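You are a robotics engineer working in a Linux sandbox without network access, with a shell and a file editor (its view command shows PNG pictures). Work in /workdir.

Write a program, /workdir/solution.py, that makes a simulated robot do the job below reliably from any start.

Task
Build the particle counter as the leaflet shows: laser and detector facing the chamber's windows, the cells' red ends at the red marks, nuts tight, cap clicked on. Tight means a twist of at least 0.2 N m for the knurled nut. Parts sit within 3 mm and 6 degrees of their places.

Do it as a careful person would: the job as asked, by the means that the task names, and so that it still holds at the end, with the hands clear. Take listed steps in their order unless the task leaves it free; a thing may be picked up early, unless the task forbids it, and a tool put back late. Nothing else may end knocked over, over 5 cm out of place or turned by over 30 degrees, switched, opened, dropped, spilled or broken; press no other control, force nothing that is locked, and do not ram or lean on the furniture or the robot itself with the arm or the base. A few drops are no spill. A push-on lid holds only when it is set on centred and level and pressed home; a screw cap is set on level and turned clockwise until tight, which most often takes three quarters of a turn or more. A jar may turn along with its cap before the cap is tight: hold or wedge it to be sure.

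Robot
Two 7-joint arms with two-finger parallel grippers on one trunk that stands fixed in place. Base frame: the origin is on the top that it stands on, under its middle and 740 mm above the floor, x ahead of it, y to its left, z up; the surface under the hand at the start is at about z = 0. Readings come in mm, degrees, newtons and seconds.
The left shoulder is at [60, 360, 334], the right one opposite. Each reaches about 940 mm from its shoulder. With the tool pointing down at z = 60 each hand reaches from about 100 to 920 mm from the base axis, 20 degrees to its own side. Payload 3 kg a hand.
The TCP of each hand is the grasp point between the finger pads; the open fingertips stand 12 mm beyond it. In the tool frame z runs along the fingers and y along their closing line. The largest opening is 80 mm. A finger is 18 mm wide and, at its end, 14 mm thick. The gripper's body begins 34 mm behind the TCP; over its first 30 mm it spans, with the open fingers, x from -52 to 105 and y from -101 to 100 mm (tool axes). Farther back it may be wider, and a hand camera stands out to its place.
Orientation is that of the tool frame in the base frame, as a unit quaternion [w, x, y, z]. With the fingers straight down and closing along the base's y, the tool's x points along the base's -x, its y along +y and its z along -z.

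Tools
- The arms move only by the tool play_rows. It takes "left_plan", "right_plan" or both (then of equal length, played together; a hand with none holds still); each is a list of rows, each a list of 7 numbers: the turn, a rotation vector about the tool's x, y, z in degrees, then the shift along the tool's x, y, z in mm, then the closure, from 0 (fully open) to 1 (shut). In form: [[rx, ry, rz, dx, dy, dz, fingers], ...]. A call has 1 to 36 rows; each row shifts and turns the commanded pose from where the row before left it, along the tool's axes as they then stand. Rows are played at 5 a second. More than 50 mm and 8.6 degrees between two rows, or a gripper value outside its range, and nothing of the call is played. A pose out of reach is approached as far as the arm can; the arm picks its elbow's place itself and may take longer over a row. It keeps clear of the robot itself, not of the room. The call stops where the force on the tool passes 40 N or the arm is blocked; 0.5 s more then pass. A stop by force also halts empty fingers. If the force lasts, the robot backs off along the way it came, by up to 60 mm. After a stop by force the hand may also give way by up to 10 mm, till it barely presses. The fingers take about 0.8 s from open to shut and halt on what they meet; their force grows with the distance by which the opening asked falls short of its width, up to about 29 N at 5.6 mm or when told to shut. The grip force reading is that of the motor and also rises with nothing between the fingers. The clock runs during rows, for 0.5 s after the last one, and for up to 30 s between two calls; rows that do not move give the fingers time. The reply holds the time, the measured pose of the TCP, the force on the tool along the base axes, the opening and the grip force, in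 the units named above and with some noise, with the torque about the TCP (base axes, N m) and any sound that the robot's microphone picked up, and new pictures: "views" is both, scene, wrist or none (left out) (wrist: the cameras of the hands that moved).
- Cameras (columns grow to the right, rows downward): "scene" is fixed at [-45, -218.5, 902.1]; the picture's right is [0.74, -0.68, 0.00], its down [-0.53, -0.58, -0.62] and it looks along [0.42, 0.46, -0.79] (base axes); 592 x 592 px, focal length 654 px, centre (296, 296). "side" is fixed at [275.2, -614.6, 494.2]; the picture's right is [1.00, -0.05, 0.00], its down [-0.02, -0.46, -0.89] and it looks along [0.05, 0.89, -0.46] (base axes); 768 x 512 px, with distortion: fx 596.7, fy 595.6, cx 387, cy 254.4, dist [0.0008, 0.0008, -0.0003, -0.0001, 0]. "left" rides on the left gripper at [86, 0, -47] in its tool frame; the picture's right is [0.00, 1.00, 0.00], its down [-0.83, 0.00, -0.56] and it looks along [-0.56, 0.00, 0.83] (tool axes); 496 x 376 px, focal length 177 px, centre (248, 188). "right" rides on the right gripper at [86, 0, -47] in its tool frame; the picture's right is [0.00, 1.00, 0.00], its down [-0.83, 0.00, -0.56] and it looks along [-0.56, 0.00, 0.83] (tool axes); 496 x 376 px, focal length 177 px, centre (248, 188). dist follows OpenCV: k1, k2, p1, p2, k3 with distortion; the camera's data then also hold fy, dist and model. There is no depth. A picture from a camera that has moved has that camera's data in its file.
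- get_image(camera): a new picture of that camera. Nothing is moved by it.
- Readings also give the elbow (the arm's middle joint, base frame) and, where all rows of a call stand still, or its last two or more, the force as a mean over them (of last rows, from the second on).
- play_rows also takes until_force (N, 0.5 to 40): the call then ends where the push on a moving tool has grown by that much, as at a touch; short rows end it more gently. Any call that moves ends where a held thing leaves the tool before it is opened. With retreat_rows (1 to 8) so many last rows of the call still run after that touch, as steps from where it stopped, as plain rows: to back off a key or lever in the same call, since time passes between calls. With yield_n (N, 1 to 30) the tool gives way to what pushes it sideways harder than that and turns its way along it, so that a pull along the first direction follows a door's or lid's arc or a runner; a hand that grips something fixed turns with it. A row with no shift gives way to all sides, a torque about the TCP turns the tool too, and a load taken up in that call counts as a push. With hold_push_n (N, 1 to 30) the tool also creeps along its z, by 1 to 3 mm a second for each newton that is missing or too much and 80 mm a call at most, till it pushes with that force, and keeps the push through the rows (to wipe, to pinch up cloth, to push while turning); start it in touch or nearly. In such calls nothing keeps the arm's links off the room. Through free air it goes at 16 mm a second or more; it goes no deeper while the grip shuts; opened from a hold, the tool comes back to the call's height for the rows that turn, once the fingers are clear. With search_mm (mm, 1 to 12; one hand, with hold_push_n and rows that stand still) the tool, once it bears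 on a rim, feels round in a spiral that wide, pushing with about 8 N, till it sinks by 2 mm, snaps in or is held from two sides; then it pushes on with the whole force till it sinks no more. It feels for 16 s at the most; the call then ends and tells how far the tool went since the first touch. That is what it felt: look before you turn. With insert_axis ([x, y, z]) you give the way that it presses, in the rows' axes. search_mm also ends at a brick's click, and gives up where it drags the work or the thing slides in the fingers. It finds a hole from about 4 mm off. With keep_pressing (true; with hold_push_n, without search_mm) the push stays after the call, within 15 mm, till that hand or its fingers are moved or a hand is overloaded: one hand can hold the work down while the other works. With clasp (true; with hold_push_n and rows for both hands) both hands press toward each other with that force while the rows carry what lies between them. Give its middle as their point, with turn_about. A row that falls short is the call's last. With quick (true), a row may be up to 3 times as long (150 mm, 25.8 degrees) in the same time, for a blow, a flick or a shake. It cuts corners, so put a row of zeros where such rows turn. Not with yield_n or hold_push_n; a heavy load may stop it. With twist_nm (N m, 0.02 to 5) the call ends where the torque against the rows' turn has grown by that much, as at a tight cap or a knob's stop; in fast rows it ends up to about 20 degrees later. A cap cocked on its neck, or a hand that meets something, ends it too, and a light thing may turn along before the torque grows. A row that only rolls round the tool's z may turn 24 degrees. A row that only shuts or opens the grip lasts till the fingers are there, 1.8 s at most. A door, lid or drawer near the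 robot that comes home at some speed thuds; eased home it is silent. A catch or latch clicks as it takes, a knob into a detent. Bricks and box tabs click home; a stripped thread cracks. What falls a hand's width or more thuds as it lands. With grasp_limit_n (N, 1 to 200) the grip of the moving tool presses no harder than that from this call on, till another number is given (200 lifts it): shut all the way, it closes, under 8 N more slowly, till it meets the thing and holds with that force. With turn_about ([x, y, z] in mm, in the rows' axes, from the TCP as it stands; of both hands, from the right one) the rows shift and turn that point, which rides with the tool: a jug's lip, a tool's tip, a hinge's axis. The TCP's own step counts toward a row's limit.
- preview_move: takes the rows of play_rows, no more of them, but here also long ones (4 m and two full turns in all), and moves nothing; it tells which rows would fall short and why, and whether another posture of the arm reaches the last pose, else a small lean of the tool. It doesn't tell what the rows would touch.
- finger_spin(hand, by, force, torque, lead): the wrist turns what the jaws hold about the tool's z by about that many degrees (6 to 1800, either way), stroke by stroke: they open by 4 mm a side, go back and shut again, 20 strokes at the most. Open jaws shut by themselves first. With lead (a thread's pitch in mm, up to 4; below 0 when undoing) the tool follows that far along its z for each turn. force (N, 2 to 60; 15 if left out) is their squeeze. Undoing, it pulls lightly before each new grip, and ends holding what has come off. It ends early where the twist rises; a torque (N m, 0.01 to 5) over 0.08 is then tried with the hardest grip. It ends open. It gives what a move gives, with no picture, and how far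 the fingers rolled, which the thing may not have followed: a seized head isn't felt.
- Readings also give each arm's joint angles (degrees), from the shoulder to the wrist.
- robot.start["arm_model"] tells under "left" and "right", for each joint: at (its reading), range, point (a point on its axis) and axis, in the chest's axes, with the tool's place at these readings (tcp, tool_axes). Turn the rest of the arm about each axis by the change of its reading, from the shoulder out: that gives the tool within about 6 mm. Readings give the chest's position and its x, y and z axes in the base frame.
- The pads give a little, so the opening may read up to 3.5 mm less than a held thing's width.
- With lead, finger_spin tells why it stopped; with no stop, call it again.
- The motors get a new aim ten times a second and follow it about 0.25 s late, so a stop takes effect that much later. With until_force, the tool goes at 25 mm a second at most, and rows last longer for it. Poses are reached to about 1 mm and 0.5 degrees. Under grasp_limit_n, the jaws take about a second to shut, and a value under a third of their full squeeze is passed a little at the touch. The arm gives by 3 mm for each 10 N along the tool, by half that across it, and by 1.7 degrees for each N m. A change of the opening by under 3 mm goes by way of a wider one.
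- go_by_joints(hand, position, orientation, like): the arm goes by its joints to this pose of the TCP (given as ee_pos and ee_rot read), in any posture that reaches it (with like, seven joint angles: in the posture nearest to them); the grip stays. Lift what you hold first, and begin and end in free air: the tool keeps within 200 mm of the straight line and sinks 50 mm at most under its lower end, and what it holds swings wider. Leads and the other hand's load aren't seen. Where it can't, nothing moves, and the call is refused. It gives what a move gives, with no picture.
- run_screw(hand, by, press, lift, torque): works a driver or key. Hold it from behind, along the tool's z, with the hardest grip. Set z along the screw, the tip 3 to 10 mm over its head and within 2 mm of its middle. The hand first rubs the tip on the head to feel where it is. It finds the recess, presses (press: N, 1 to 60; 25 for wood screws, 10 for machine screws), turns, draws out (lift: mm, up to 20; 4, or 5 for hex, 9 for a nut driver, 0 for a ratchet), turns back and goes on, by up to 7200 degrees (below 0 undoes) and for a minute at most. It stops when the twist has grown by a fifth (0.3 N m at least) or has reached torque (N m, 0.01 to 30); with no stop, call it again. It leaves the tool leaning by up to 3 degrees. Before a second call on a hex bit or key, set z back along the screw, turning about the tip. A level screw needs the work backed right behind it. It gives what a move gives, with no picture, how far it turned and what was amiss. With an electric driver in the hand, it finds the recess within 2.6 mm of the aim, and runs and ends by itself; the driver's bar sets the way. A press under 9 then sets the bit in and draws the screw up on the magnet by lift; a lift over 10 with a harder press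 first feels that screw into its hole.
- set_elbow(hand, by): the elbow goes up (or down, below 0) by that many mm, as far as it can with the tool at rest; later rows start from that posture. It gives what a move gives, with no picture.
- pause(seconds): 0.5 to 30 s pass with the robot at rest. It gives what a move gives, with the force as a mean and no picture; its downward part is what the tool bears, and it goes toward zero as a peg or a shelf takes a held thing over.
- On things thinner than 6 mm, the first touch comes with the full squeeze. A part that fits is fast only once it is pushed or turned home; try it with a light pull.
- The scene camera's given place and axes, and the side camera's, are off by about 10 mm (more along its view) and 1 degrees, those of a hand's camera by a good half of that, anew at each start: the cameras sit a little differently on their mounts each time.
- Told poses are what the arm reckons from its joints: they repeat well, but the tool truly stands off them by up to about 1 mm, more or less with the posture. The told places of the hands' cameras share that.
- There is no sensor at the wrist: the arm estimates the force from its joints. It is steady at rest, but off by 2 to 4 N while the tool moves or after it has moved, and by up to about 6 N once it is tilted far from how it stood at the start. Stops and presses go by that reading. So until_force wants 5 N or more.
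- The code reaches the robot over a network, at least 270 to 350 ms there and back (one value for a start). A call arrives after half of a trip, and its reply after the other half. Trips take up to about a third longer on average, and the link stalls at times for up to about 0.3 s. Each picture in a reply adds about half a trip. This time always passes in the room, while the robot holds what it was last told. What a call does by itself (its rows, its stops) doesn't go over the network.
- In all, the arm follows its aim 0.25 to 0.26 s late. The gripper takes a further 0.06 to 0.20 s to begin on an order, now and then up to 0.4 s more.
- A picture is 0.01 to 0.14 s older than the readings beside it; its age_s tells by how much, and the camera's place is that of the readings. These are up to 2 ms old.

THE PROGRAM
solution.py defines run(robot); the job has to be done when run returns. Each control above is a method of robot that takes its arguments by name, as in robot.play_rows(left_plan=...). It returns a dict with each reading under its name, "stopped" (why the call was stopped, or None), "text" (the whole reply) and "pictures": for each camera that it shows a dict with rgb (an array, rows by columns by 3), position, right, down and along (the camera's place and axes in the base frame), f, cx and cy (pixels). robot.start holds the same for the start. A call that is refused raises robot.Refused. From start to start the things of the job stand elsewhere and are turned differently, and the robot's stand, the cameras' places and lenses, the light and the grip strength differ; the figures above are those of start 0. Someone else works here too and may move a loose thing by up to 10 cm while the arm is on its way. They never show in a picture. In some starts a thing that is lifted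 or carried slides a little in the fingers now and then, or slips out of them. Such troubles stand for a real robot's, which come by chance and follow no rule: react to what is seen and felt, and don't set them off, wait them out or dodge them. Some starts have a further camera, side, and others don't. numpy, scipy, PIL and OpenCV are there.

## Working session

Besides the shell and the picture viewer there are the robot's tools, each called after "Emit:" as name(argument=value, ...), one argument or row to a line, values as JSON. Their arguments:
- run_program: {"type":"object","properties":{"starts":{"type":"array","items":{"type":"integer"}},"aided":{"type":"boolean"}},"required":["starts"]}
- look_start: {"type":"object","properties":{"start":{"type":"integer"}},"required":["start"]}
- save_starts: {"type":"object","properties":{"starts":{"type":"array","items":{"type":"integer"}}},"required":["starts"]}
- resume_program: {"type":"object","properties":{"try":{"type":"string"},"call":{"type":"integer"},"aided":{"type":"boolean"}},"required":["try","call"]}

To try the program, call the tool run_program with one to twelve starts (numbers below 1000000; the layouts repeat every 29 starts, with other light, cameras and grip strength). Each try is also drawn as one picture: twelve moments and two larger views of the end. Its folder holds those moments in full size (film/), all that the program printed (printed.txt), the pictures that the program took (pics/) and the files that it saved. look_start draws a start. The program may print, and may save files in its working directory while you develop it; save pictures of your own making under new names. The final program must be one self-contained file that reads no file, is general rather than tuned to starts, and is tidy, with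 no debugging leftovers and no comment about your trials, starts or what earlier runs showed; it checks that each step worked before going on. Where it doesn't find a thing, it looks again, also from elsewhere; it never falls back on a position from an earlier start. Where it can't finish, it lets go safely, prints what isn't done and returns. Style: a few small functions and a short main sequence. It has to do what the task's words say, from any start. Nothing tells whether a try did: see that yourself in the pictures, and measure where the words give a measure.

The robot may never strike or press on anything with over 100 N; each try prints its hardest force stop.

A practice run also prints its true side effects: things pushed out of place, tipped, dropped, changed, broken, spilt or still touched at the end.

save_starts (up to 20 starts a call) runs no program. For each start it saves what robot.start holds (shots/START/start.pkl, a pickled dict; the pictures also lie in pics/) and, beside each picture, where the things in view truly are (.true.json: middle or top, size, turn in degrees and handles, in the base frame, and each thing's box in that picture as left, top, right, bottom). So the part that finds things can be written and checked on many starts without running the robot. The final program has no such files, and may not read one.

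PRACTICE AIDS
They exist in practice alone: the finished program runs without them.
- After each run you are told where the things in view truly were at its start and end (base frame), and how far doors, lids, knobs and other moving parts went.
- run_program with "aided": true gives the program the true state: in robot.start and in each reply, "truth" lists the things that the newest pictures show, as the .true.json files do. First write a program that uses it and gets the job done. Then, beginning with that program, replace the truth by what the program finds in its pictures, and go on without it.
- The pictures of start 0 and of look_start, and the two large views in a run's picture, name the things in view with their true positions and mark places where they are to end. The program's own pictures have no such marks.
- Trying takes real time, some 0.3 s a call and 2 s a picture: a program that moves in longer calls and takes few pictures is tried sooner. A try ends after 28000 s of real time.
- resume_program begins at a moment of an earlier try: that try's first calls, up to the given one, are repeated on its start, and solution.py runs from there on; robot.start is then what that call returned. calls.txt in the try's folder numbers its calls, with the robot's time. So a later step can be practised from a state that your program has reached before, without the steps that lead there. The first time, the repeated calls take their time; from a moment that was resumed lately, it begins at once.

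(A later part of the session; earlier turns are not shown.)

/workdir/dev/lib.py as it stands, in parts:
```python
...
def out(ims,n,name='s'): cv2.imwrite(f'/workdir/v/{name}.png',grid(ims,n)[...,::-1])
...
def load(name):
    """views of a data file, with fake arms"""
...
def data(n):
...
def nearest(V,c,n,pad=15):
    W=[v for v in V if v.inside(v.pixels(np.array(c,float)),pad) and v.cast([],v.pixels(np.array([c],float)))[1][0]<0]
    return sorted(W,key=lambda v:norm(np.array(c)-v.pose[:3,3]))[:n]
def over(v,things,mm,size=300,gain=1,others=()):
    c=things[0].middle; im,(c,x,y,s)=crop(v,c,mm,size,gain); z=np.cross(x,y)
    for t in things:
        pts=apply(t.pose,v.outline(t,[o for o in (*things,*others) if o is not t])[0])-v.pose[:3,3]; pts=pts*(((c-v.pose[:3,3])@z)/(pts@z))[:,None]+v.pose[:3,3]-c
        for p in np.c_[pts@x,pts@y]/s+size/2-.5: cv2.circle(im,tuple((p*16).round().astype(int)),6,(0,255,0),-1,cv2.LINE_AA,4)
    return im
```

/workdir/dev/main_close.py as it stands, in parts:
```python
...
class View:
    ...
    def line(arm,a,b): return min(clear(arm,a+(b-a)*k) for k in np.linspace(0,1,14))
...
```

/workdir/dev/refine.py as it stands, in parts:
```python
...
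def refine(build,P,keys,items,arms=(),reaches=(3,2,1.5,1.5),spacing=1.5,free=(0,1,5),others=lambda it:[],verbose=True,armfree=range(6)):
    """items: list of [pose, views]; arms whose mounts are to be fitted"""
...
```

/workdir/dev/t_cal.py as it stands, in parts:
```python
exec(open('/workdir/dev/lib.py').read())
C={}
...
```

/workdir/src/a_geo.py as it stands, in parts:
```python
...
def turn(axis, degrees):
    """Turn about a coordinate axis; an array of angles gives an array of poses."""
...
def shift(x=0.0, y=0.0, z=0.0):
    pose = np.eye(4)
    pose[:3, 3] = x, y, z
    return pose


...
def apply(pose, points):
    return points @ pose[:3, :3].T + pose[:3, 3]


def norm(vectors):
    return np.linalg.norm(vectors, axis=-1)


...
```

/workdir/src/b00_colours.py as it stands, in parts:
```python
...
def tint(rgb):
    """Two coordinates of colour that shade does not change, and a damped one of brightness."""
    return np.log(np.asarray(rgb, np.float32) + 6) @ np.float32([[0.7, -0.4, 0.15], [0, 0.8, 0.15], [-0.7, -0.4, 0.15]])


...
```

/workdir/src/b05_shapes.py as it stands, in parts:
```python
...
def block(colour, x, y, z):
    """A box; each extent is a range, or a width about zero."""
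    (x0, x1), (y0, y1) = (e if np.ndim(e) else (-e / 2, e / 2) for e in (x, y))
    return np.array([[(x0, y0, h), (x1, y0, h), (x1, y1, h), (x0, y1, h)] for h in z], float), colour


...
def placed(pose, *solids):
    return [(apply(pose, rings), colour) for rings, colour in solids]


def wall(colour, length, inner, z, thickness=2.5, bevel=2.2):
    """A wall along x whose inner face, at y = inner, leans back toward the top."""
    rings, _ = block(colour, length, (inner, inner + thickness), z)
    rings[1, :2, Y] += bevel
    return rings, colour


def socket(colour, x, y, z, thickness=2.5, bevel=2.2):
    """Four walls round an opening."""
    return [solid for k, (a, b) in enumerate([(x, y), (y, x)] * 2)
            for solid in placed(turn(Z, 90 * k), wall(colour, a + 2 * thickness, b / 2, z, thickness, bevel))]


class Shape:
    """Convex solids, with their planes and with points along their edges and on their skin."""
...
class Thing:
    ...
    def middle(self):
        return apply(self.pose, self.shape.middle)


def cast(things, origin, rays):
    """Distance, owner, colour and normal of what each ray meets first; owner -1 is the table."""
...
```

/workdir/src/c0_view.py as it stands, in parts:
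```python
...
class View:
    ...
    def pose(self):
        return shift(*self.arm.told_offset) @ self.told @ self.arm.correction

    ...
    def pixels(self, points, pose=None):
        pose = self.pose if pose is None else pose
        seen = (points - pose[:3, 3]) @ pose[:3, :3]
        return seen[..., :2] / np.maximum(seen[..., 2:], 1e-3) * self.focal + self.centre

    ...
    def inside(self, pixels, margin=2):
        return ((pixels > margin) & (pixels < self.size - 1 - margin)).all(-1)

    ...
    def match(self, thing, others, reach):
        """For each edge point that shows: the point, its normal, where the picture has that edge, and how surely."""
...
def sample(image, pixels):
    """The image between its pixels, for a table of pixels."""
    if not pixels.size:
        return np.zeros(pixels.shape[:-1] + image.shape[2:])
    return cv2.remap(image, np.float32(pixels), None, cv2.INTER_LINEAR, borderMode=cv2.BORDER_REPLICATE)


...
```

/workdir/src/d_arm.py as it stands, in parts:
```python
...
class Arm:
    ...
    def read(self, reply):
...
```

View /workdir/v/s.png

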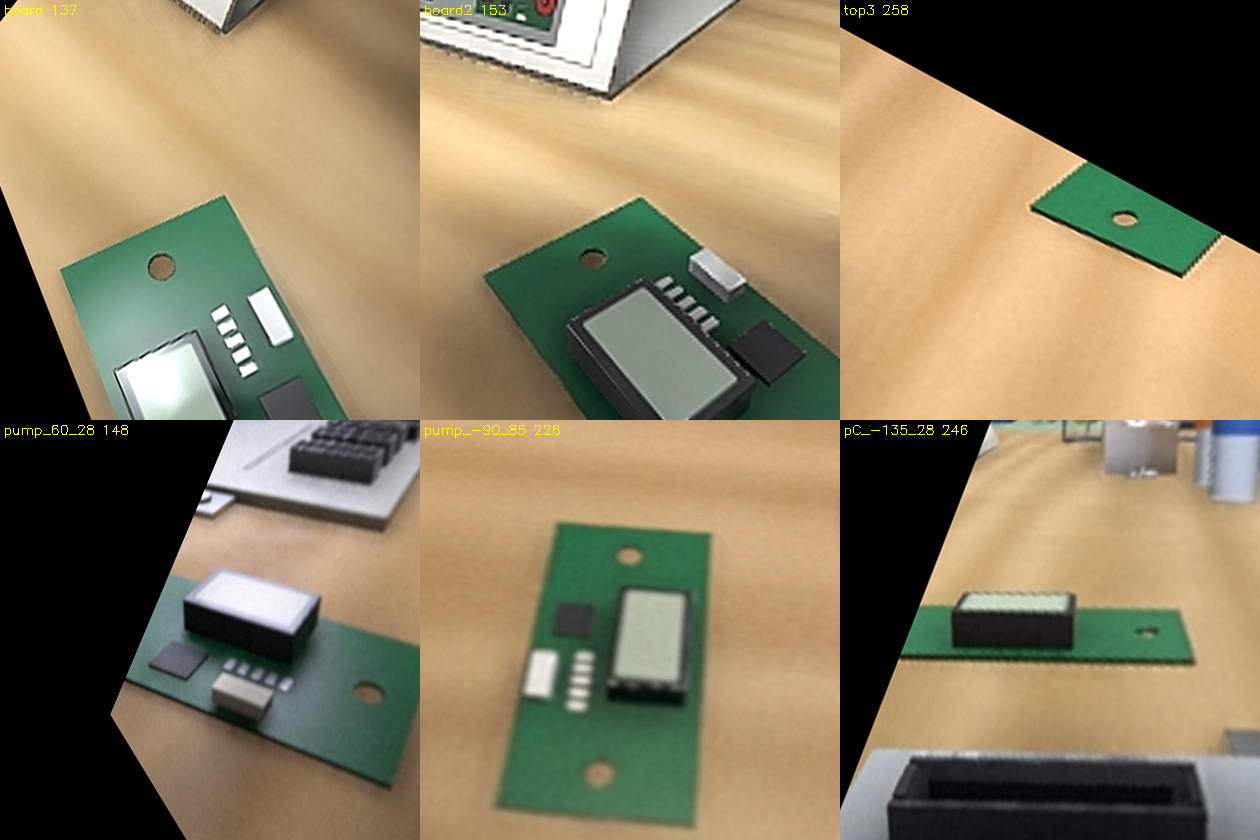

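```bash
cd /workdir && cat > dev/m_parts.py <<'E'
exec(open('/workdir/dev/refine.py').read())
def G(P): return type('g',(),P)
ALONG=turn(X,-90)
def chamber(P):
    g=G(P); return [block('dark',g.w,g.w,(0,g.h)),rod('any',g.d,(g.h,g.h+.1)),block('red',g.rw,(g.r0,g.w/2),(g.h,g.h+.1)),block('red',g.rw,(-g.w/2,-g.r0),(g.h,g.h+.1)),*placed(shift(z=g.z)@ALONG,rod('gold',g.win,(-g.w/2-.2,g.w/2+.2)),rod('any',g.wi,(-g.w/2-.3,g.w/2+.3)))]
def laser(P):
    g=G(P); return [block('gold',g.w,g.l,(0,g.h)),*placed(shift(z=g.z)@ALONG,rod('dark',g.d,(-g.l/2-g.n,-g.l/2)))]
def sleeve(P):
    g=G(P); return [rod('gold',g.d0,(0,g.z)),rod('gold',g.d,(g.z,g.h)),rod('dark',g.i,(g.h,g.h+.1))]
def jet(P):
    g=G(P); return [rod('metal',g.d0,(0,g.z0)),rod('metal',g.d,(g.z0,g.z1)),rod('metal',g.d1,(g.z1,g.h-2)),rod('metal',(g.d1,g.i),(g.h-2,g.h)),rod('dark',g.i,(g.h,g.h+.1))]
def capsule(P):
    g=G(P); return [rod('teal',g.d0,(0,g.z0)),rod('teal',g.dr,(g.z0,g.z1)),rod('white',g.d,(g.z1,g.z2)),rod('teal',g.d1,(g.z2,g.h))]
def pump(P):
    g=G(P); return [block('blue',g.l,g.w,(0,g.z)),*placed(shift(g.mx),rod('metal',g.d,(g.z,g.h))),*[q for s in(1,-1) for q in placed(shift(g.px,s*g.py),rod('metal',g.pd,(g.z,g.ph)))]]
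def cell(P):
    g=G(P); return placed(shift(z=9)@ALONG,rod('red',g.d,(-g.l/2,g.r)),rod('teal',g.d,(g.r,g.l/2)),rod('metal',14,(g.l/2,g.l/2+.1)))
def spacer(P):
    g=G(P); return [rod('dark',g.d,(0,g.h)),rod('any',g.i,(g.h,g.h+.1))]
def cap(P):
    g=G(P); return [rod('orange',g.d,(0,g.h))]
def nut(P):
    g=G(P); return [rod('red',g.d0,(0,g.z)),rod('red',g.d,(g.z,g.h)),rod('dark',g.i,(g.h,g.h+.1))]
def board(P):
    g=G(P); return [block('green',g.w,g.l,(0,g.t)),*placed(shift(g.x,g.y),block('dark',g.dw,g.dl,(g.t,g.h)),block('metal',g.sw,g.sl,(g.h,g.h+.1))),
        *[q for s in(1,-1) for q in placed(shift(g.hx,s*g.hy),rod('wood',g.hd,(g.t,g.t+.1)))],*placed(shift(g.cx,g.cy),block('dark',g.cw,g.cw,(g.t,g.t+1.5))),*placed(shift(g.ux,g.uy),block('metal',g.uw,g.ul,(g.t,g.uh)))]
def tray(P):
    g=G(P); S=[block('white',g.w,g.l,(g.b,g.t))]
    end=[wall('white',24.5,33.5,(g.t,g.h)),*placed(turn(Z,90),wall('white',(19,36),9.7,(g.t,g.h))),*placed(turn(Z,-90),wall('white',(-36,-19),9.7,(g.t,g.h)))]
    for s in(1,-1): S+=placed(shift(s*g.x),*end,*placed(turn(Z,180),*end))
    return S
def stand(P):
    g=G(P); return [block('white',g.w,g.l,(0,g.h)),*placed(shift(0,g.y0),rod('dark',g.d0,(g.h,g.h+.1))),*placed(shift(0,g.y1),rod('dark',g.d1,(g.h,g.h+.1)))]
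def lens(colour,P):
    g=G(P); return [block(colour,g.lw,g.lt,(0,g.lh)),*placed(shift(z=g.z)@ALONG,rod('any',g.d,(-g.lt/2-.1,g.lt/2+.1)))]
def rack(P):
    g=G(P); S=[block('white',g.w,g.l,(g.b,g.t))]
    for k,c in enumerate(LENSES): S+=placed(shift(0,(2.5-k)*g.p),*socket('white',35.2,9.2,(g.t,g.h)),*placed(shift(z=g.t),*lens(c,P)))
    return S
def leaflet(P):
    g=G(P); r,_=block('any',(0,g.d),g.w,(0,g.h)); r[1,:,X]=np.array([0,1,1,0])*4+g.x; return [(r,'any')]
M=dict(chamber=(chamber,dict(w=44,h=46,d=18,rw=6,r0=11,z=24,win=20,wi=12)),laser=(laser,dict(w=26,l=36,h=36,z=24,d=13,n=8)),sleeve=(sleeve,dict(d0=16,z=11,d=26,h=23,i=9)),
 jet=(jet,dict(d0=7.6,z0=14,d=16,z1=26,d1=8,h=40,i=5.5)),capsule=(capsule,dict(d0=9,z0=10,dr=25,z1=14,d=24,z2=46,d1=6,h=55)),pump=(pump,dict(l=44,w=24,z=24,mx=9,d=21,h=44,px=-14,py=6,pd=4,ph=34)),
 cell=(cell,dict(d=18,l=65,r=-23)),spacer=(spacer,dict(d=15,h=14,i=7)),cap=(cap,dict(d=14,h=15)),nut=(nut,dict(d0=16,z=5,d=26,h=14,i=6)),
 board=(board,dict(w=54,l=100,t=1.6,x=11,y=0,dw=22,dl=36,h=13,sw=18,sl=31,hx=0,hy=38,hd=7.4,cx=-11,cy=10,cw=11,ux=-20,uy=-10,uw=6,ul=14,uh=6)),
 tray=(tray,dict(w=70,l=85,b=2,t=7,h=20,x=17)),stand=(stand,dict(w=38,l=100,h=22,y0=25,y1=-25,d0=9,d1=11)),rack=(rack,dict(w=52,l=170,b=2,t=10,h=20,p=27,lw=34,lt=8,lh=42,z=24,d=20)),leaflet=(leaflet,dict(d=250,w=430,h=267,x=145)))
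TN={'chamber':'scattering chamber','laser':'laser module','sleeve':'sheath sleeve','jet':'sample jet','capsule':'exhaust capsule','pump':'air pump','cell':'battery cell','spacer':'spacer sleeve'}
def truth_poses(name,tr,sh):
    if name=='rack':
        L=[t for t in tr if t['size'][1]==34 and t['size'][0]==8]
        return [shift(*np.mean([t['centre'][:2] for t in L],0))@turn(Z,L[0]['yaw']+90)] if len(L)==6 else []
    o=[]
    for t in tr:
        if t['name']==TN.get(name) and not t['tilt'] and t['foot_top_z'][0]<1: o.append(shift(*t['centre'])@turn(Z,t['yaw']+{'laser':90,'chamber':90,'pump':90,'cell':90}.get(name,0))@shift(*-sh.middle))
    return o
E
cat > dev/t1.py <<'E'
exec(open('/workdir/dev/m_parts.py').read())
ims=[]
print([(t['name'][:8],t['size'],t['tilt']) for t in data('D9')[2]][6:])
for n in ('C9',):
    V,T0,tr=data(n)
    for name in ('chamber','laser','sleeve','jet','capsule','pump','cell','spacer','rack'):
        b,P=M[name]; sh=Shape(b(P))
        for T in truth_poses(name,tr,sh)[-1:]:
            th=Thing(sh,T)
            for v in nearest(V,th.middle,2): ims.append(over(v,[th],2.6*sh.radius,250,1.2))
out(ims,6)
E
rm v/s.png; python dev/t1.py
```

```text
[('laser mo', [44.0, 26.0, 36.0], 0), ('scatteri', [44.0, 44.0, 46.0], 0), ('sheath s', [26.0, 26.0, 23.0], 0), ('sample j', [16.0, 16.0, 40.0], 0), ('exhaust ', [25.0, 25.0, 55.0], 0), ('air pump', [24.0, 44.0, 44.0], 0), ('battery ', [65.0, 18.0, 18.0], 0), ('battery ', [65.0, 18.0, 18.0], 0), ('spacer s', [15.0, 15.0, 14.0], 0), ('spacer s', [15.0, 15.0, 14.0], 0)]
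```

View /workdir/v/s.png

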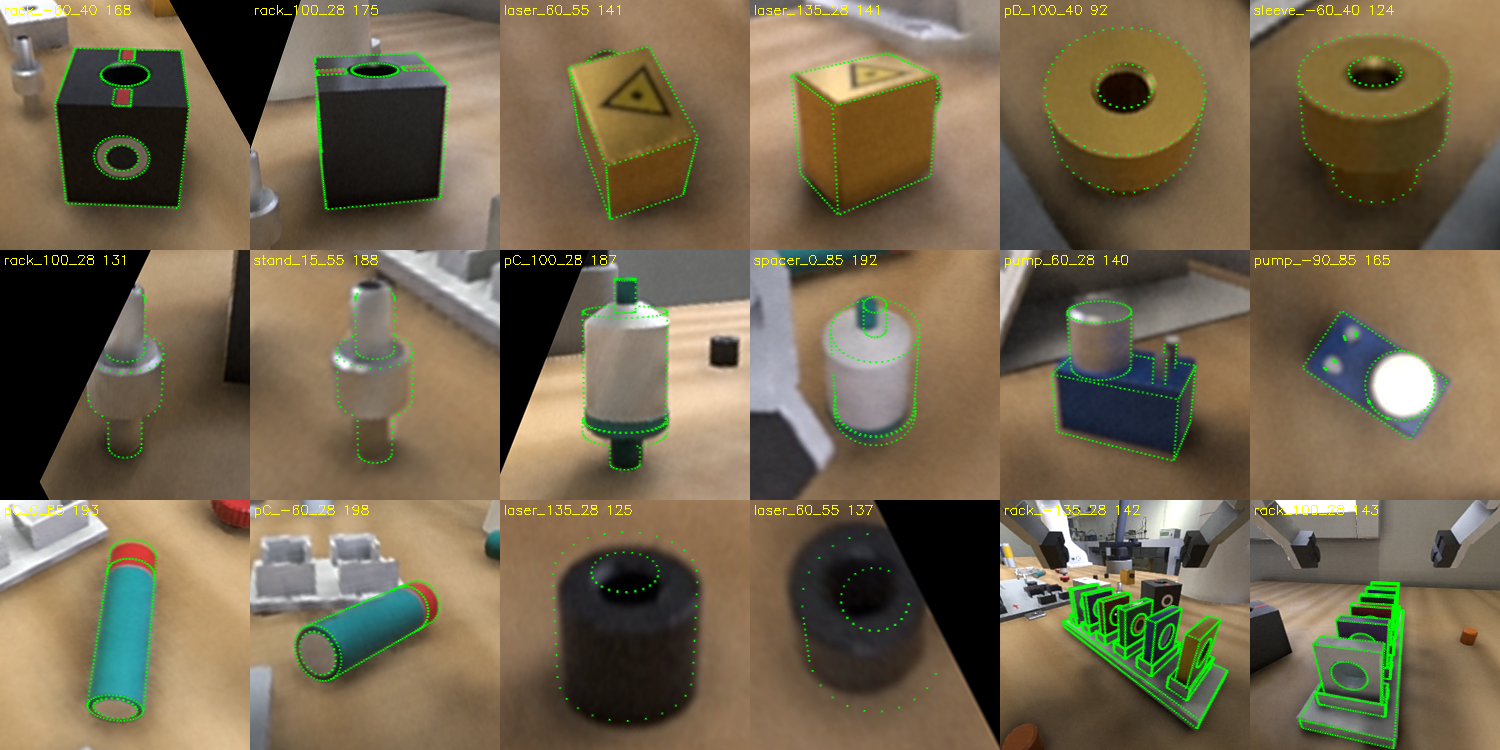

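```bash
cd /workdir && cat >> dev/m_parts.py <<'E'
def capsule(P):
    g=G(P); return [rod('teal',g.d0,(0,g.z0)),rod('teal',g.dr,(g.z0,g.z1)),rod('white',g.d,(g.z1,g.z2)),rod('white',(g.d,g.d1),(g.z2,g.z3)),rod('teal',g.d1,(g.z3,g.h))]
M['capsule']=(capsule,dict(d0=9,z0=10.5,dr=24.5,z1=14,d=24,z2=44,z3=48,d1=6,h=55))
def jet(P):
    g=G(P); return [rod('metal',g.d0,(0,g.z0)),rod('metal',g.d,(g.z0,g.z1)),rod('metal',g.d1,(g.z1,g.h-2)),rod('metal',(g.d1,g.i+1),(g.h-2,g.h)),rod('dark',g.i,(g.h,g.h+.1))]
M['jet']=(jet,M['jet'][1])
E
cat > dev/t2.py <<'E'
exec(open('/workdir/dev/m_parts.py').read())
ims=[]; RES={}
man={'nut':[('C9',shift(233,11))],'cap':[('C9',shift(431,378))],'board':[('C9',shift(432,-194)@turn(Z,95))],'tray':[('C9',shift(268,-212)@turn(Z,90))],'stand':[('C9',shift(235,142))],'leaflet':[('C9',shift(520,70))]}
for name in M:
    b,P=M[name]; sh=Shape(b(P),8 if name=='leaflet' else 1.5); items=[]
    for n in ('C9','S19','S13','D3','D8','D20','D24','D28'):
        V,T0,tr=data(n)
        if n=='C9': V=[v for v in V if v.arm.side=='left' or name in('laser','pump','spacer','nut','board')]
        for T in truth_poses(name,tr,sh)+[T for m,T in man.get(name,[]) if m==n]:
            c=apply(T,sh.middle); W=[v for v in nearest(V,c,12 if name=='leaflet' else 7) if norm(c-v.pose[:3,3])<(600 if name=='leaflet' else 330 if name in man else 240)]
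            if len(W)>=3: items.append([T,W,n])
    if name in man:
        best=None
        for yaw in range(0,360,15) if name in('board','tray') else [0]:
            it=[[items[0][0]@turn(Z,yaw),items[0][1]]]; refine(b,P,[],it,[],(12,8,5,3,2),8 if name=='leaflet' else 3,verbose=0)
            s=np.mean(np.concatenate([v.match(Thing(sh,it[0][0]),[],1.5)[3] for v in it[0][1]]))
            if best is None or s>best[0]: best=s,it[0][0]
        items[0][0]=best[1]
    if name=='leaflet': continue
    print(name,[(it[2],len(it[1])) for it in items],end=' ')
    sh=refine(b,P,list(P),items,[],(3,2,2,1.5,1.5,1.5),1.5,verbose=0); RES[name]=(P,[(it[2],it[0]) for it in items])
    if name in man:
        for v in items[0][1][:3]: ims.append(over(v,[Thing(sh,items[0][0])],2.4*sh.radius,250,1.2))
pickle.dump(RES,open('/workdir/dev/parts.pkl','wb'))
out(ims,6)
E
rm v/s.png; time python dev/t2.py 2>&1 | tail -20
```

```text
chamber [('S19', 5), ('S13', 3)] {'w': 43.9, 'h': 46.05, 'd': 20.9, 'rw': 4.33, 'r0': 10.8, 'z': 23.61, 'win': 18.25, 'wi': 11.34}
laser [('C9', 6)] {'w': 24.62, 'l': 35.45, 'h': 36.41, 'z': 24.11, 'd': 13.03, 'n': 7.62}
sleeve [('C9', 7), ('S19', 4)] {'d0': 17.51, 'z': 11.51, 'd': 26.18, 'h': 22.46, 'i': 8.92}
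jet [('C9', 4), ('S19', 7), ('D3', 4), ('D8', 3)] {'d0': 6.75, 'z0': 13.5, 'd': 15.45, 'z1': 25.15, 'd1': 7.73, 'h': 40.17, 'i': 4.1}
capsule [('S13', 6)] {'d0': 7.16, 'z0': 12.81, 'dr': 25.1, 'z1': 17.65, 'd': 24.36, 'z2': 43.52, 'z3': 50.47, 'd1': 5.57, 'h': 55.08}
pump [('S13', 7), ('D24', 4)] {'l': 43.47, 'w': 23.35, 'z': 25.5, 'mx': 9.21, 'd': 20.64, 'h': 43.5, 'px': -13.71, 'py': 5.99, 'pd': 4.08, 'ph': 34.0}
cell [('S13', 5)] {'d': 17.66, 'l': 63.75, 'r': -20.66}
spacer [('C9', 7), ('C9', 7), ('S19', 5), ('S19', 7)] {'d': 14.69, 'h': 14.12, 'i': 6.6}
cap [('C9', 6)] {'d': 13.74, 'h': 14.0}
nut [('C9', 7)] {'d0': 16.2, 'z': 5.92, 'd': 26.72, 'h': 14.23, 'i': 2.93}
board [('C9', 7)] {'w': 53.2, 'l': 100.94, 't': 0.66, 'x': 8.98, 'y': -0.06, 'dw': 20.96, 'dl': 33.61, 'h': 11.73, 'sw': 17.43, 'sl': 29.85, 'hx': 0.2, 'hy': 38.43, 'hd': 6.02, 'cx': -14.98, 'cy': 9.94, 'cw': 11.65, 'ux': -19.9, 'uy': -11.8, 'uw': 6.14, 'ul': 14.24, 'uh': 6.49}
tray [('C9', 3)] {'w': 71.98, 'l': 89.86, 'b': 6.42, 't': 6.73, 'h': 21.01, 'x': 17.66}
stand [('C9', 7)] {'w': 38.25, 'l': 100.28, 'h': 22.16, 'y0': 24.89, 'y1': -25.03, 'd0': 10.27, 'd1': 12.48}
rack [('C9', 5), ('S13', 4)] {'w': 55.88, 'l': 169.99, 'b': 2.38, 't': 9.51, 'h': 21.02, 'p': 27.05, 'lw': 33.46, 'lt': 7.85, 'lh': 42.12, 'z': 24.43, 'd': 20.85}
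Traceback (most recent call last):
  File "/workdir/dev/t2.py", line 15, in <module>
    it=[[items[0][0]@turn(Z,yaw),items[0][1]]]; refine(b,P,[],it,[],(12,8,5,3,2),8 if name=='leaflet' else 3,verbose=0)
         ~~~~~^^^
IndexError: list index out of range
real	0m28.155s
user	0m31.649s
sys	0m1.388s
```

View /workdir/v/s.png

```text
The path /workdir/v/s.png does not exist. Please provide a valid path.
```

```bash
cd /workdir && cat > src/b1_kit.py <<'E'
# ---------------------------------------------------------------- the kit
# The base plate's axes are about the robot's: x away from it, y to its left. Each part is
# described as it sits in the finished counter, with its origin under its middle.

DECK = 8
SEATS = {
    "chamber": (49, -11, DECK), "laser": (49, 118, DECK),
    "white lens": (49, 34, DECK), "red lens": (49, 56, DECK), "blue lens": (49, 78, DECK),
    "green lens": (49, -112, DECK), "purple lens": (49, -82, DECK), "yellow lens": (49, -56, DECK),
    "sleeve": (49, -11, 42.5), "jet": (49, -11, 52), "cap": (49, -11, 80),
    "cell 1": (-26, 107, DECK), "cell 2": (-62, 107, DECK),
    "spacer 1": (-44, -52, DECK), "spacer 2": (-44, -128, DECK),
    "capsule": (-44, -2, DECK), "pump": (-44, 40, DECK), "board": (-44, -90, 22),
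    "nut 1": (-44, -52, 23.6), "nut 2": (-44, -128, 23.6),
}
RACK_PLACES = {colour + " lens": shift(0, 67.5 - 27 * k, 10)
               for k, colour in enumerate(["yellow", "blue", "green", "red", "purple", "white"])}
ALONG_Y = turn(X, -90)


def mark(colour, width, z):
    """A round spot or hole on a level face."""
    return rod(colour, width, (z, z + 0.1))


def cell_holder(colour, floor):
    end = [wall(colour, 24.5, 33.5, (floor, 21)), *placed(turn(Z, 90), wall(colour, (19, 36), 9.7, (floor, 21))),
           *placed(turn(Z, -90), wall(colour, (-36, -19), 9.7, (floor, 21)))]
    return end + placed(turn(Z, 180), *end)


def base_plate():
    def at(name, *solids):
        return placed(shift(*SEATS[name][:2]), *solids)

    solids = [block("grey", 167.6, 299.5, (0, DECK))]
    for name, x, y, top in [("laser", 27, 37.3, 17.8), ("chamber", 45, 45, 17.8), ("pump", 45, 25, 16.5),
                            *[(lens, 35.2, 9.2, 20.2) for lens in RACK_PLACES]]:
        solids += at(name, *socket("dark", x, y, (DECK, top)))
    solids += at("capsule", rod("dark", 21.5, (DECK, 19.5)), mark("any", 11, 19.5))
    for k in "12":
        solids += at("cell " + k, *cell_holder("dark", DECK), block("red", 24.5, (-37.3, -36), (DECK, 22.3)))
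        solids += at("spacer " + k, rod("metal", 5.8, (DECK, 35)))
    return solids + [block("any", 24, y, (0, 3)) for y in ((150, 174), (-174, -150))]


def lens(colour):
    solids = [block(colour, 34, 8, (0, 42))]
    if colour != "green":
        return solids + placed(shift(z=24) @ ALONG_Y, rod("any", 21, (-4.1, 4.1)))
    return solids + [block("any", 12, 8, (42, 42.1)),
                     *placed(shift(z=24) @ ALONG_Y, rod("gold", 18, (4, 4.1)), rod("dark", 11, (4.1, 4.2)))]


def leaflet():
    rings, colour = block("any", (0, 250), 430, (0, 267))
    rings[1, :, X] = 145, 149, 149, 145
    return [(rings, colour)]


SLAB, PLATE, LEAFLET = Shape(base_plate()[:1], 4), Shape(base_plate(), 3), Shape(leaflet(), 6)
STAND = Shape([block("white", 38, 100, (0, 22)), *placed(shift(y=25), mark("any", 11, 22)),
               *placed(shift(y=-25), mark("any", 11, 22))], 3)
TRAY = Shape([block("white", 72, 90, (2, 7)), *placed(shift(18), *cell_holder("white", 7)),
              *placed(shift(-18), *cell_holder("white", 7))], 3)
EMPTY_RACK = [block("white", 56, 170, (2, 10))] + [
    solid for place in RACK_PLACES.values()
    for solid in placed(shift(y=place[Y, 3]), *socket("white", 35.2, 9.2, (10, 21)))]
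RACK = Shape(EMPTY_RACK, 3)
FULL_RACK = Shape(EMPTY_RACK[:1] + [solid for name, place in RACK_PLACES.items()
                                    for solid in placed(place, *lens(name.split()[0]))], 3)
SHAPES = {name: Shape(solids) for name, solids in {
    "chamber": [block("dark", 44, 44, (0, 46)), block("red", 4.4, (11, 22), (46, 46.1)),
                block("red", 4.4, (-22, -11), (46, 46.1)),
                *placed(shift(z=24) @ ALONG_Y, rod("gold", 18, (-22.2, 22.2)), rod("dark", 11.5, (-22.3, 22.3)))],
    "laser": [block("gold", 25.6, 35.6, (0, 36)), *placed(shift(z=24) @ ALONG_Y, rod("dark", 13, (-26, -17.8)))],
    **{name: lens(name.split()[0]) for name in RACK_PLACES},
    "sleeve": [rod("gold", 17.4, (0, 11.5)), rod("gold", 26, (11.5, 22.8)), mark("dark", 8.8, 22.8)],
    "jet": [rod("metal", 7, (0, 13.5)), rod("metal", 15.6, (13.5, 25.3)), rod("metal", 7.9, (25.3, 38)),
            rod("metal", (7.9, 5.5), (38, 40)), mark("dark", 4.2, 40)],
    "cap": [rod("orange", 13.8, (0, 14))],
    "cell": placed(shift(z=9) @ ALONG_Y, rod("red", 17.8, (-32, -21)), rod("teal", 17.8, (-21, 32)),
                   mark("metal", 14, 32)),
    "spacer": [rod("dark", 14.8, (0, 14))],
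    "capsule": [rod("teal", 8, (0, 12)), rod("teal", 25, (12, 17.3)), rod("white", 24.3, (17.3, 43.7)),
                rod("white", (24.3, 5.6), (43.7, 49)), rod("teal", 5.6, (49, 55))],
    "pump": [block("blue", 43.7, 23.7, (0, 25.8)), *placed(shift(9.2), rod("metal", 20.8, (25.8, 43.8))),
             *placed(shift(-13.8, 6), rod("metal", 4, (25.8, 34))), *placed(shift(-13.8, -6), rod("metal", 4, (25.8, 34)))],
    "board": [block("green", 53.6, 101, (0, 1.5)), block("dark", (-1.7, 19.7), 33.8, (1.5, 11.8)),
              block("metal", (0.3, 17.7), 29.9, (11.8, 11.9)), block("any", (-21, -9), (4, 16), (1.5, 3)),
              block("metal", (-23, -17), (-19, -5), (1.5, 6.5)), block("any", (-12, -6), (-20, 0), (1.5, 2.5)),
              *placed(shift(y=38), mark("wood", 6.8, 1.5)), *placed(shift(y=-38), mark("wood", 6.8, 1.5))],
    "nut": [rod("red", 16.2, (0, 6)), rod("red", 26.7, (6, 14.1)), mark("dark", 6, 14.1)],
}.items()}


E
cat >> dev/lib.py <<'E'
TN={'chamber':'scattering chamber','laser':'laser module','sleeve':'sheath sleeve','jet':'sample jet','capsule':'exhaust capsule','pump':'air pump','cell':'battery cell','spacer':'spacer sleeve',
 'white lens':'shaping lens','red lens':'aperture plate','blue lens':'focusing lens','green lens':'detector plate','purple lens':'collecting lens','yellow lens':'beam stop'}
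def true_things(tr):
    o=[]
    for n,m in TN.items():
        for t in tr:
            if t['name']==m and not t['tilt']: th=Thing(SHAPES[n],shift(*t['centre'])@turn(Z,t['yaw']+90)@shift(*-SHAPES[n].middle)); th.name=n; o.append(th)
    return o
E
cat > dev/t3.py <<'E'
exec(open('/workdir/dev/lib.py').read())
acc={}; WO=[]
for n in ('C9','S19','S13','D3','D8','D20','D24','D28'):
    V,T0,tr=data(n); W=true_things(tr)+[Thing(PLATE,T0)]
    if n=='C9': W+=[Thing(SHAPES['nut'],shift(233,11)),Thing(SHAPES['cap'],shift(431,378)),Thing(STAND,shift(235,142))]
    WO.append([(h,np.round(np.mean(w,0),2).tolist(),np.round(np.std(w,0),2).tolist()) for h in('left','right') for w in [[ (tint(v.rgb[0,0])-v.tints[0,0]+TINTS[WOOD]).astype(float) for v in V if v.arm.side==h]]])
    for v in V[::2] if len(V)>20 else V:
        for t in W:
            P=apply(t.pose,t.shape.skin); px=v.pixels(P); k=v.inside(px,5)&(norm(P-v.pose[:3,3])<350); px=px[k]; col=t.shape.skin_colours[k]
            if not len(px): continue
            ok=np.ones(len(px),bool)
            for d in((1.2,0),(-1.2,0),(0,1.2),(0,-1.2)):
                dep,ow,c,_=v.cast(W,px+d); ok&=(ow==W.index(t))&(c==col)
            ok&=abs(dep-norm(P[k]-v.pose[:3,3]))<6
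            tt=sample(v.tints,px[None])[0]
            for c in set(col[ok]): acc.setdefault((COLOUR_NAMES[c],getattr(t,'name','x') if COLOUR_NAMES[c] in('gold','metal','white','dark') else ''),[]).append(tt[ok&(col==c)][:60])
        g=np.random.rand(200,3)*(300,700,0)+(200,T0[1,3]-350,0); px=v.pixels(g); px=px[v.inside(px,5)]
        if len(px): dep,ow,c,_=v.cast(W,px); acc.setdefault(('wood',''),[]).append(sample(v.tints,px[None])[0][ow<0])
for w in WO: print(w)
for k,a in sorted(acc.items()):
    a=np.vstack(a); q=np.percentile(a,[10,50,90],axis=0)
    if len(a)>80: print(k,len(a),'med',q[1],'sd',(q[2]-q[0])/2.56,'table',TINTS[COLOUR_NAMES.index(k[0])])
pickle.dump(acc,open('/workdir/dev/cols.pkl','wb'))
E
time python dev/t3.py
```

```text
[('left', [0.31, 0.04, 2.08], [0.05, 0.01, 0.08]), ('right', [0.33, 0.03, 2.1], [0.02, 0.01, 0.05])]
[('left', [0.35, 0.03, 2.15], [0.01, 0.01, 0.06]), ('right', [0.3, 0.04, 2.18], [0.01, 0.0, 0.04])]
[('left', [0.35, 0.06, 2.03], [0.02, 0.01, 0.06]), ('right', [0.31, 0.03, 2.15], [0.11, 0.02, 0.05])]
[('left', [0.31, 0.03, 2.1], [0.01, 0.0, 0.07]), ('right', [0.28, 0.03, 2.2], [0.01, 0.0, 0.03])]
[('left', [0.31, 0.05, 2.03], [0.01, 0.0, 0.05]), ('right', [0.35, 0.04, 2.12], [0.01, 0.0, 0.04])]
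[('left', [0.38, 0.03, 2.01], [0.01, 0.0, 0.06]), ('right', [0.35, 0.04, 2.08], [0.01, 0.0, 0.03])]
[('left', [0.31, 0.01, 1.97], [0.01, 0.0, 0.03]), ('right', [0.26, 0.01, 1.98], [0.01, 0.0, 0.04])]
[('left', [0.41, 0.04, 2.03], [0.02, 0.01, 0.04]), ('right', [0.4, 0.05, 2.06], [0.01, 0.0, 0.03])]
('any', '') 4116 med [0.09 0.01 2.14] sd [0.13 0.03 0.21] table [ 0.  -0.   2.2]
('blue', '') 3436 med [-0.32 -0.07  1.91] sd [0.23 0.03 0.11] table [-0.82 -0.05  1.96]
('dark', 'chamber') 1260 med [0.41 0.03 1.55] sd [0.12 0.03 0.18] table [-0.05 -0.03  1.81]
('dark', 'laser') 129 med [0.34 0.01 1.64] sd [0.16 0.03 0.13] table [-0.05 -0.03  1.81]
('dark', 'sleeve') 128 med [1.09 0.22 1.54] sd [0.2  0.11 0.24] table [-0.05 -0.03  1.81]
('dark', 'spacer') 2965 med [0.34 0.01 1.66] sd [0.19 0.03 0.18] table [-0.05 -0.03  1.81]
('dark', 'x') 5861 med [ 0.04 -0.    1.77] sd [0.03 0.01 0.15] table [-0.05 -0.03  1.81]
('gold', 'laser') 1356 med [1.01 0.23 1.92] sd [0.15 0.06 0.1 ] table [0.9  0.26 2.06]
('gold', 'sleeve') 3089 med [0.91 0.21 1.96] sd [0.19 0.05 0.16] table [0.9  0.26 2.06]
('green', '') 923 med [0.15 0.15 1.9 ] sd [0.05 0.12 0.19] table [-0.28  0.64  1.88]
('grey', '') 6420 med [0.08 0.   2.28] sd [0.06 0.01 0.16] table [-0.04 -0.    2.28]
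('metal', 'cell') 156 med [0.35 0.03 2.07] sd [0.12 0.02 0.06] table [0.1  0.   2.24]
('metal', 'jet') 2379 med [0.22 0.01 2.13] sd [0.12 0.02 0.13] table [0.1  0.   2.24]
('metal', 'pump') 2340 med [ 0.13 -0.01  2.19] sd [0.1  0.03 0.13] table [0.1  0.   2.24]
('metal', 'x') 554 med [ 0.08 -0.    2.23] sd [0.04 0.01 0.12] table [0.1  0.   2.24]
('orange', '') 131 med [0.51 0.04 1.99] sd [0.36 0.06 0.17] table [1.13 0.1  1.99]
('purple', '') 1897 med [ 0.05 -0.2   1.89] sd [0.08 0.15 0.15] table [-0.22 -0.58  2.01]
('red', '') 3467 med [ 0.72 -0.27  1.92] sd [0.27 0.15 0.16] table [ 0.9  -0.48  1.92]
('teal', '') 3105 med [-0.42  0.3   2.  ] sd [0.23 0.11 0.11] table [-0.76  0.43  2.  ]
('white', 'capsule') 2506 med [0.16 0.01 2.17] sd [0.08 0.01 0.09] table [0.03 0.   2.36]
('white', 'white lens') 3056 med [0.16 0.01 2.12] sd [0.04 0.01 0.15] table [0.03 0.   2.36]
('white', 'x') 818 med [0.29 0.01 2.05] sd [0.13 0.02 0.2 ] table [0.03 0.   2.36]
('wood', '') 9775 med [0.44 0.05 2.19] sd [0.13 0.02 0.11] table [0.44 0.05 2.17]
('yellow', '') 667 med [0.66 0.2  2.07] sd [0.23 0.11 0.16] table [1.04 0.45 2.09]
real	0m10.586s
user	0m14.329s
sys	0m1.166s
```

```bash
cd /workdir && sed -i 's/tt\[ok&(col==c)\]\[:60\]/np.random.permutation(tt[ok\&(col==c)])[:60]/' dev/t3.py && python dev/t3.py >/dev/null && cat > dev/t4.py <<'E'
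exec(open('/workdir/dev/lib.py').read())
acc=pickle.load(open('/workdir/dev/cols.pkl','rb')); ims=[]
for ax,keys in (((0,1),None),((0,2),('wood','dark','white','grey')),((0,2),('wood','gold','orange','red','metal','blue'))):
    im=np.full((500,560,3),255,'u1')
    f=lambda t:(int(240+t[0]*170),int(250-t[1]*230) if ax[1]==1 else int(250-(t[2]-1.9)*280))
    for x in np.arange(-1,2,.5): cv2.line(im,(f((x,0,0))[0],0),(f((x,0,0))[0],500),(220,220,220)); cv2.putText(im,str(x),(f((x,0,0))[0],495),0,.4,(0,0,0))
    for y in np.arange(-1,3,.5): p=f((0,y,y))[1]; cv2.line(im,(0,p),(560,p),(220,220,220)); cv2.putText(im,str(y),(0,p),0,.4,(0,0,0))
    for k,a in acc.items():
        if k[0]=='any' or keys and k[0] not in keys or k==('dark','sleeve'): continue
        a=np.random.permutation(np.vstack(a))[:1200]; c={'wood':(255,150,200),'gold':(140,110,0),'yellow':(240,220,0),'white':(0,220,255),'metal':(0,255,0),'orange':(255,120,0)}.get(k[0],COLOURS[k[0]])
        for t in a: cv2.circle(im,f(t),1 if k[0]=='orange' else 0,c,-1)
    ims.append(im)
out(ims,3)
E
python dev/t4.py
```

```text
(no output)
```

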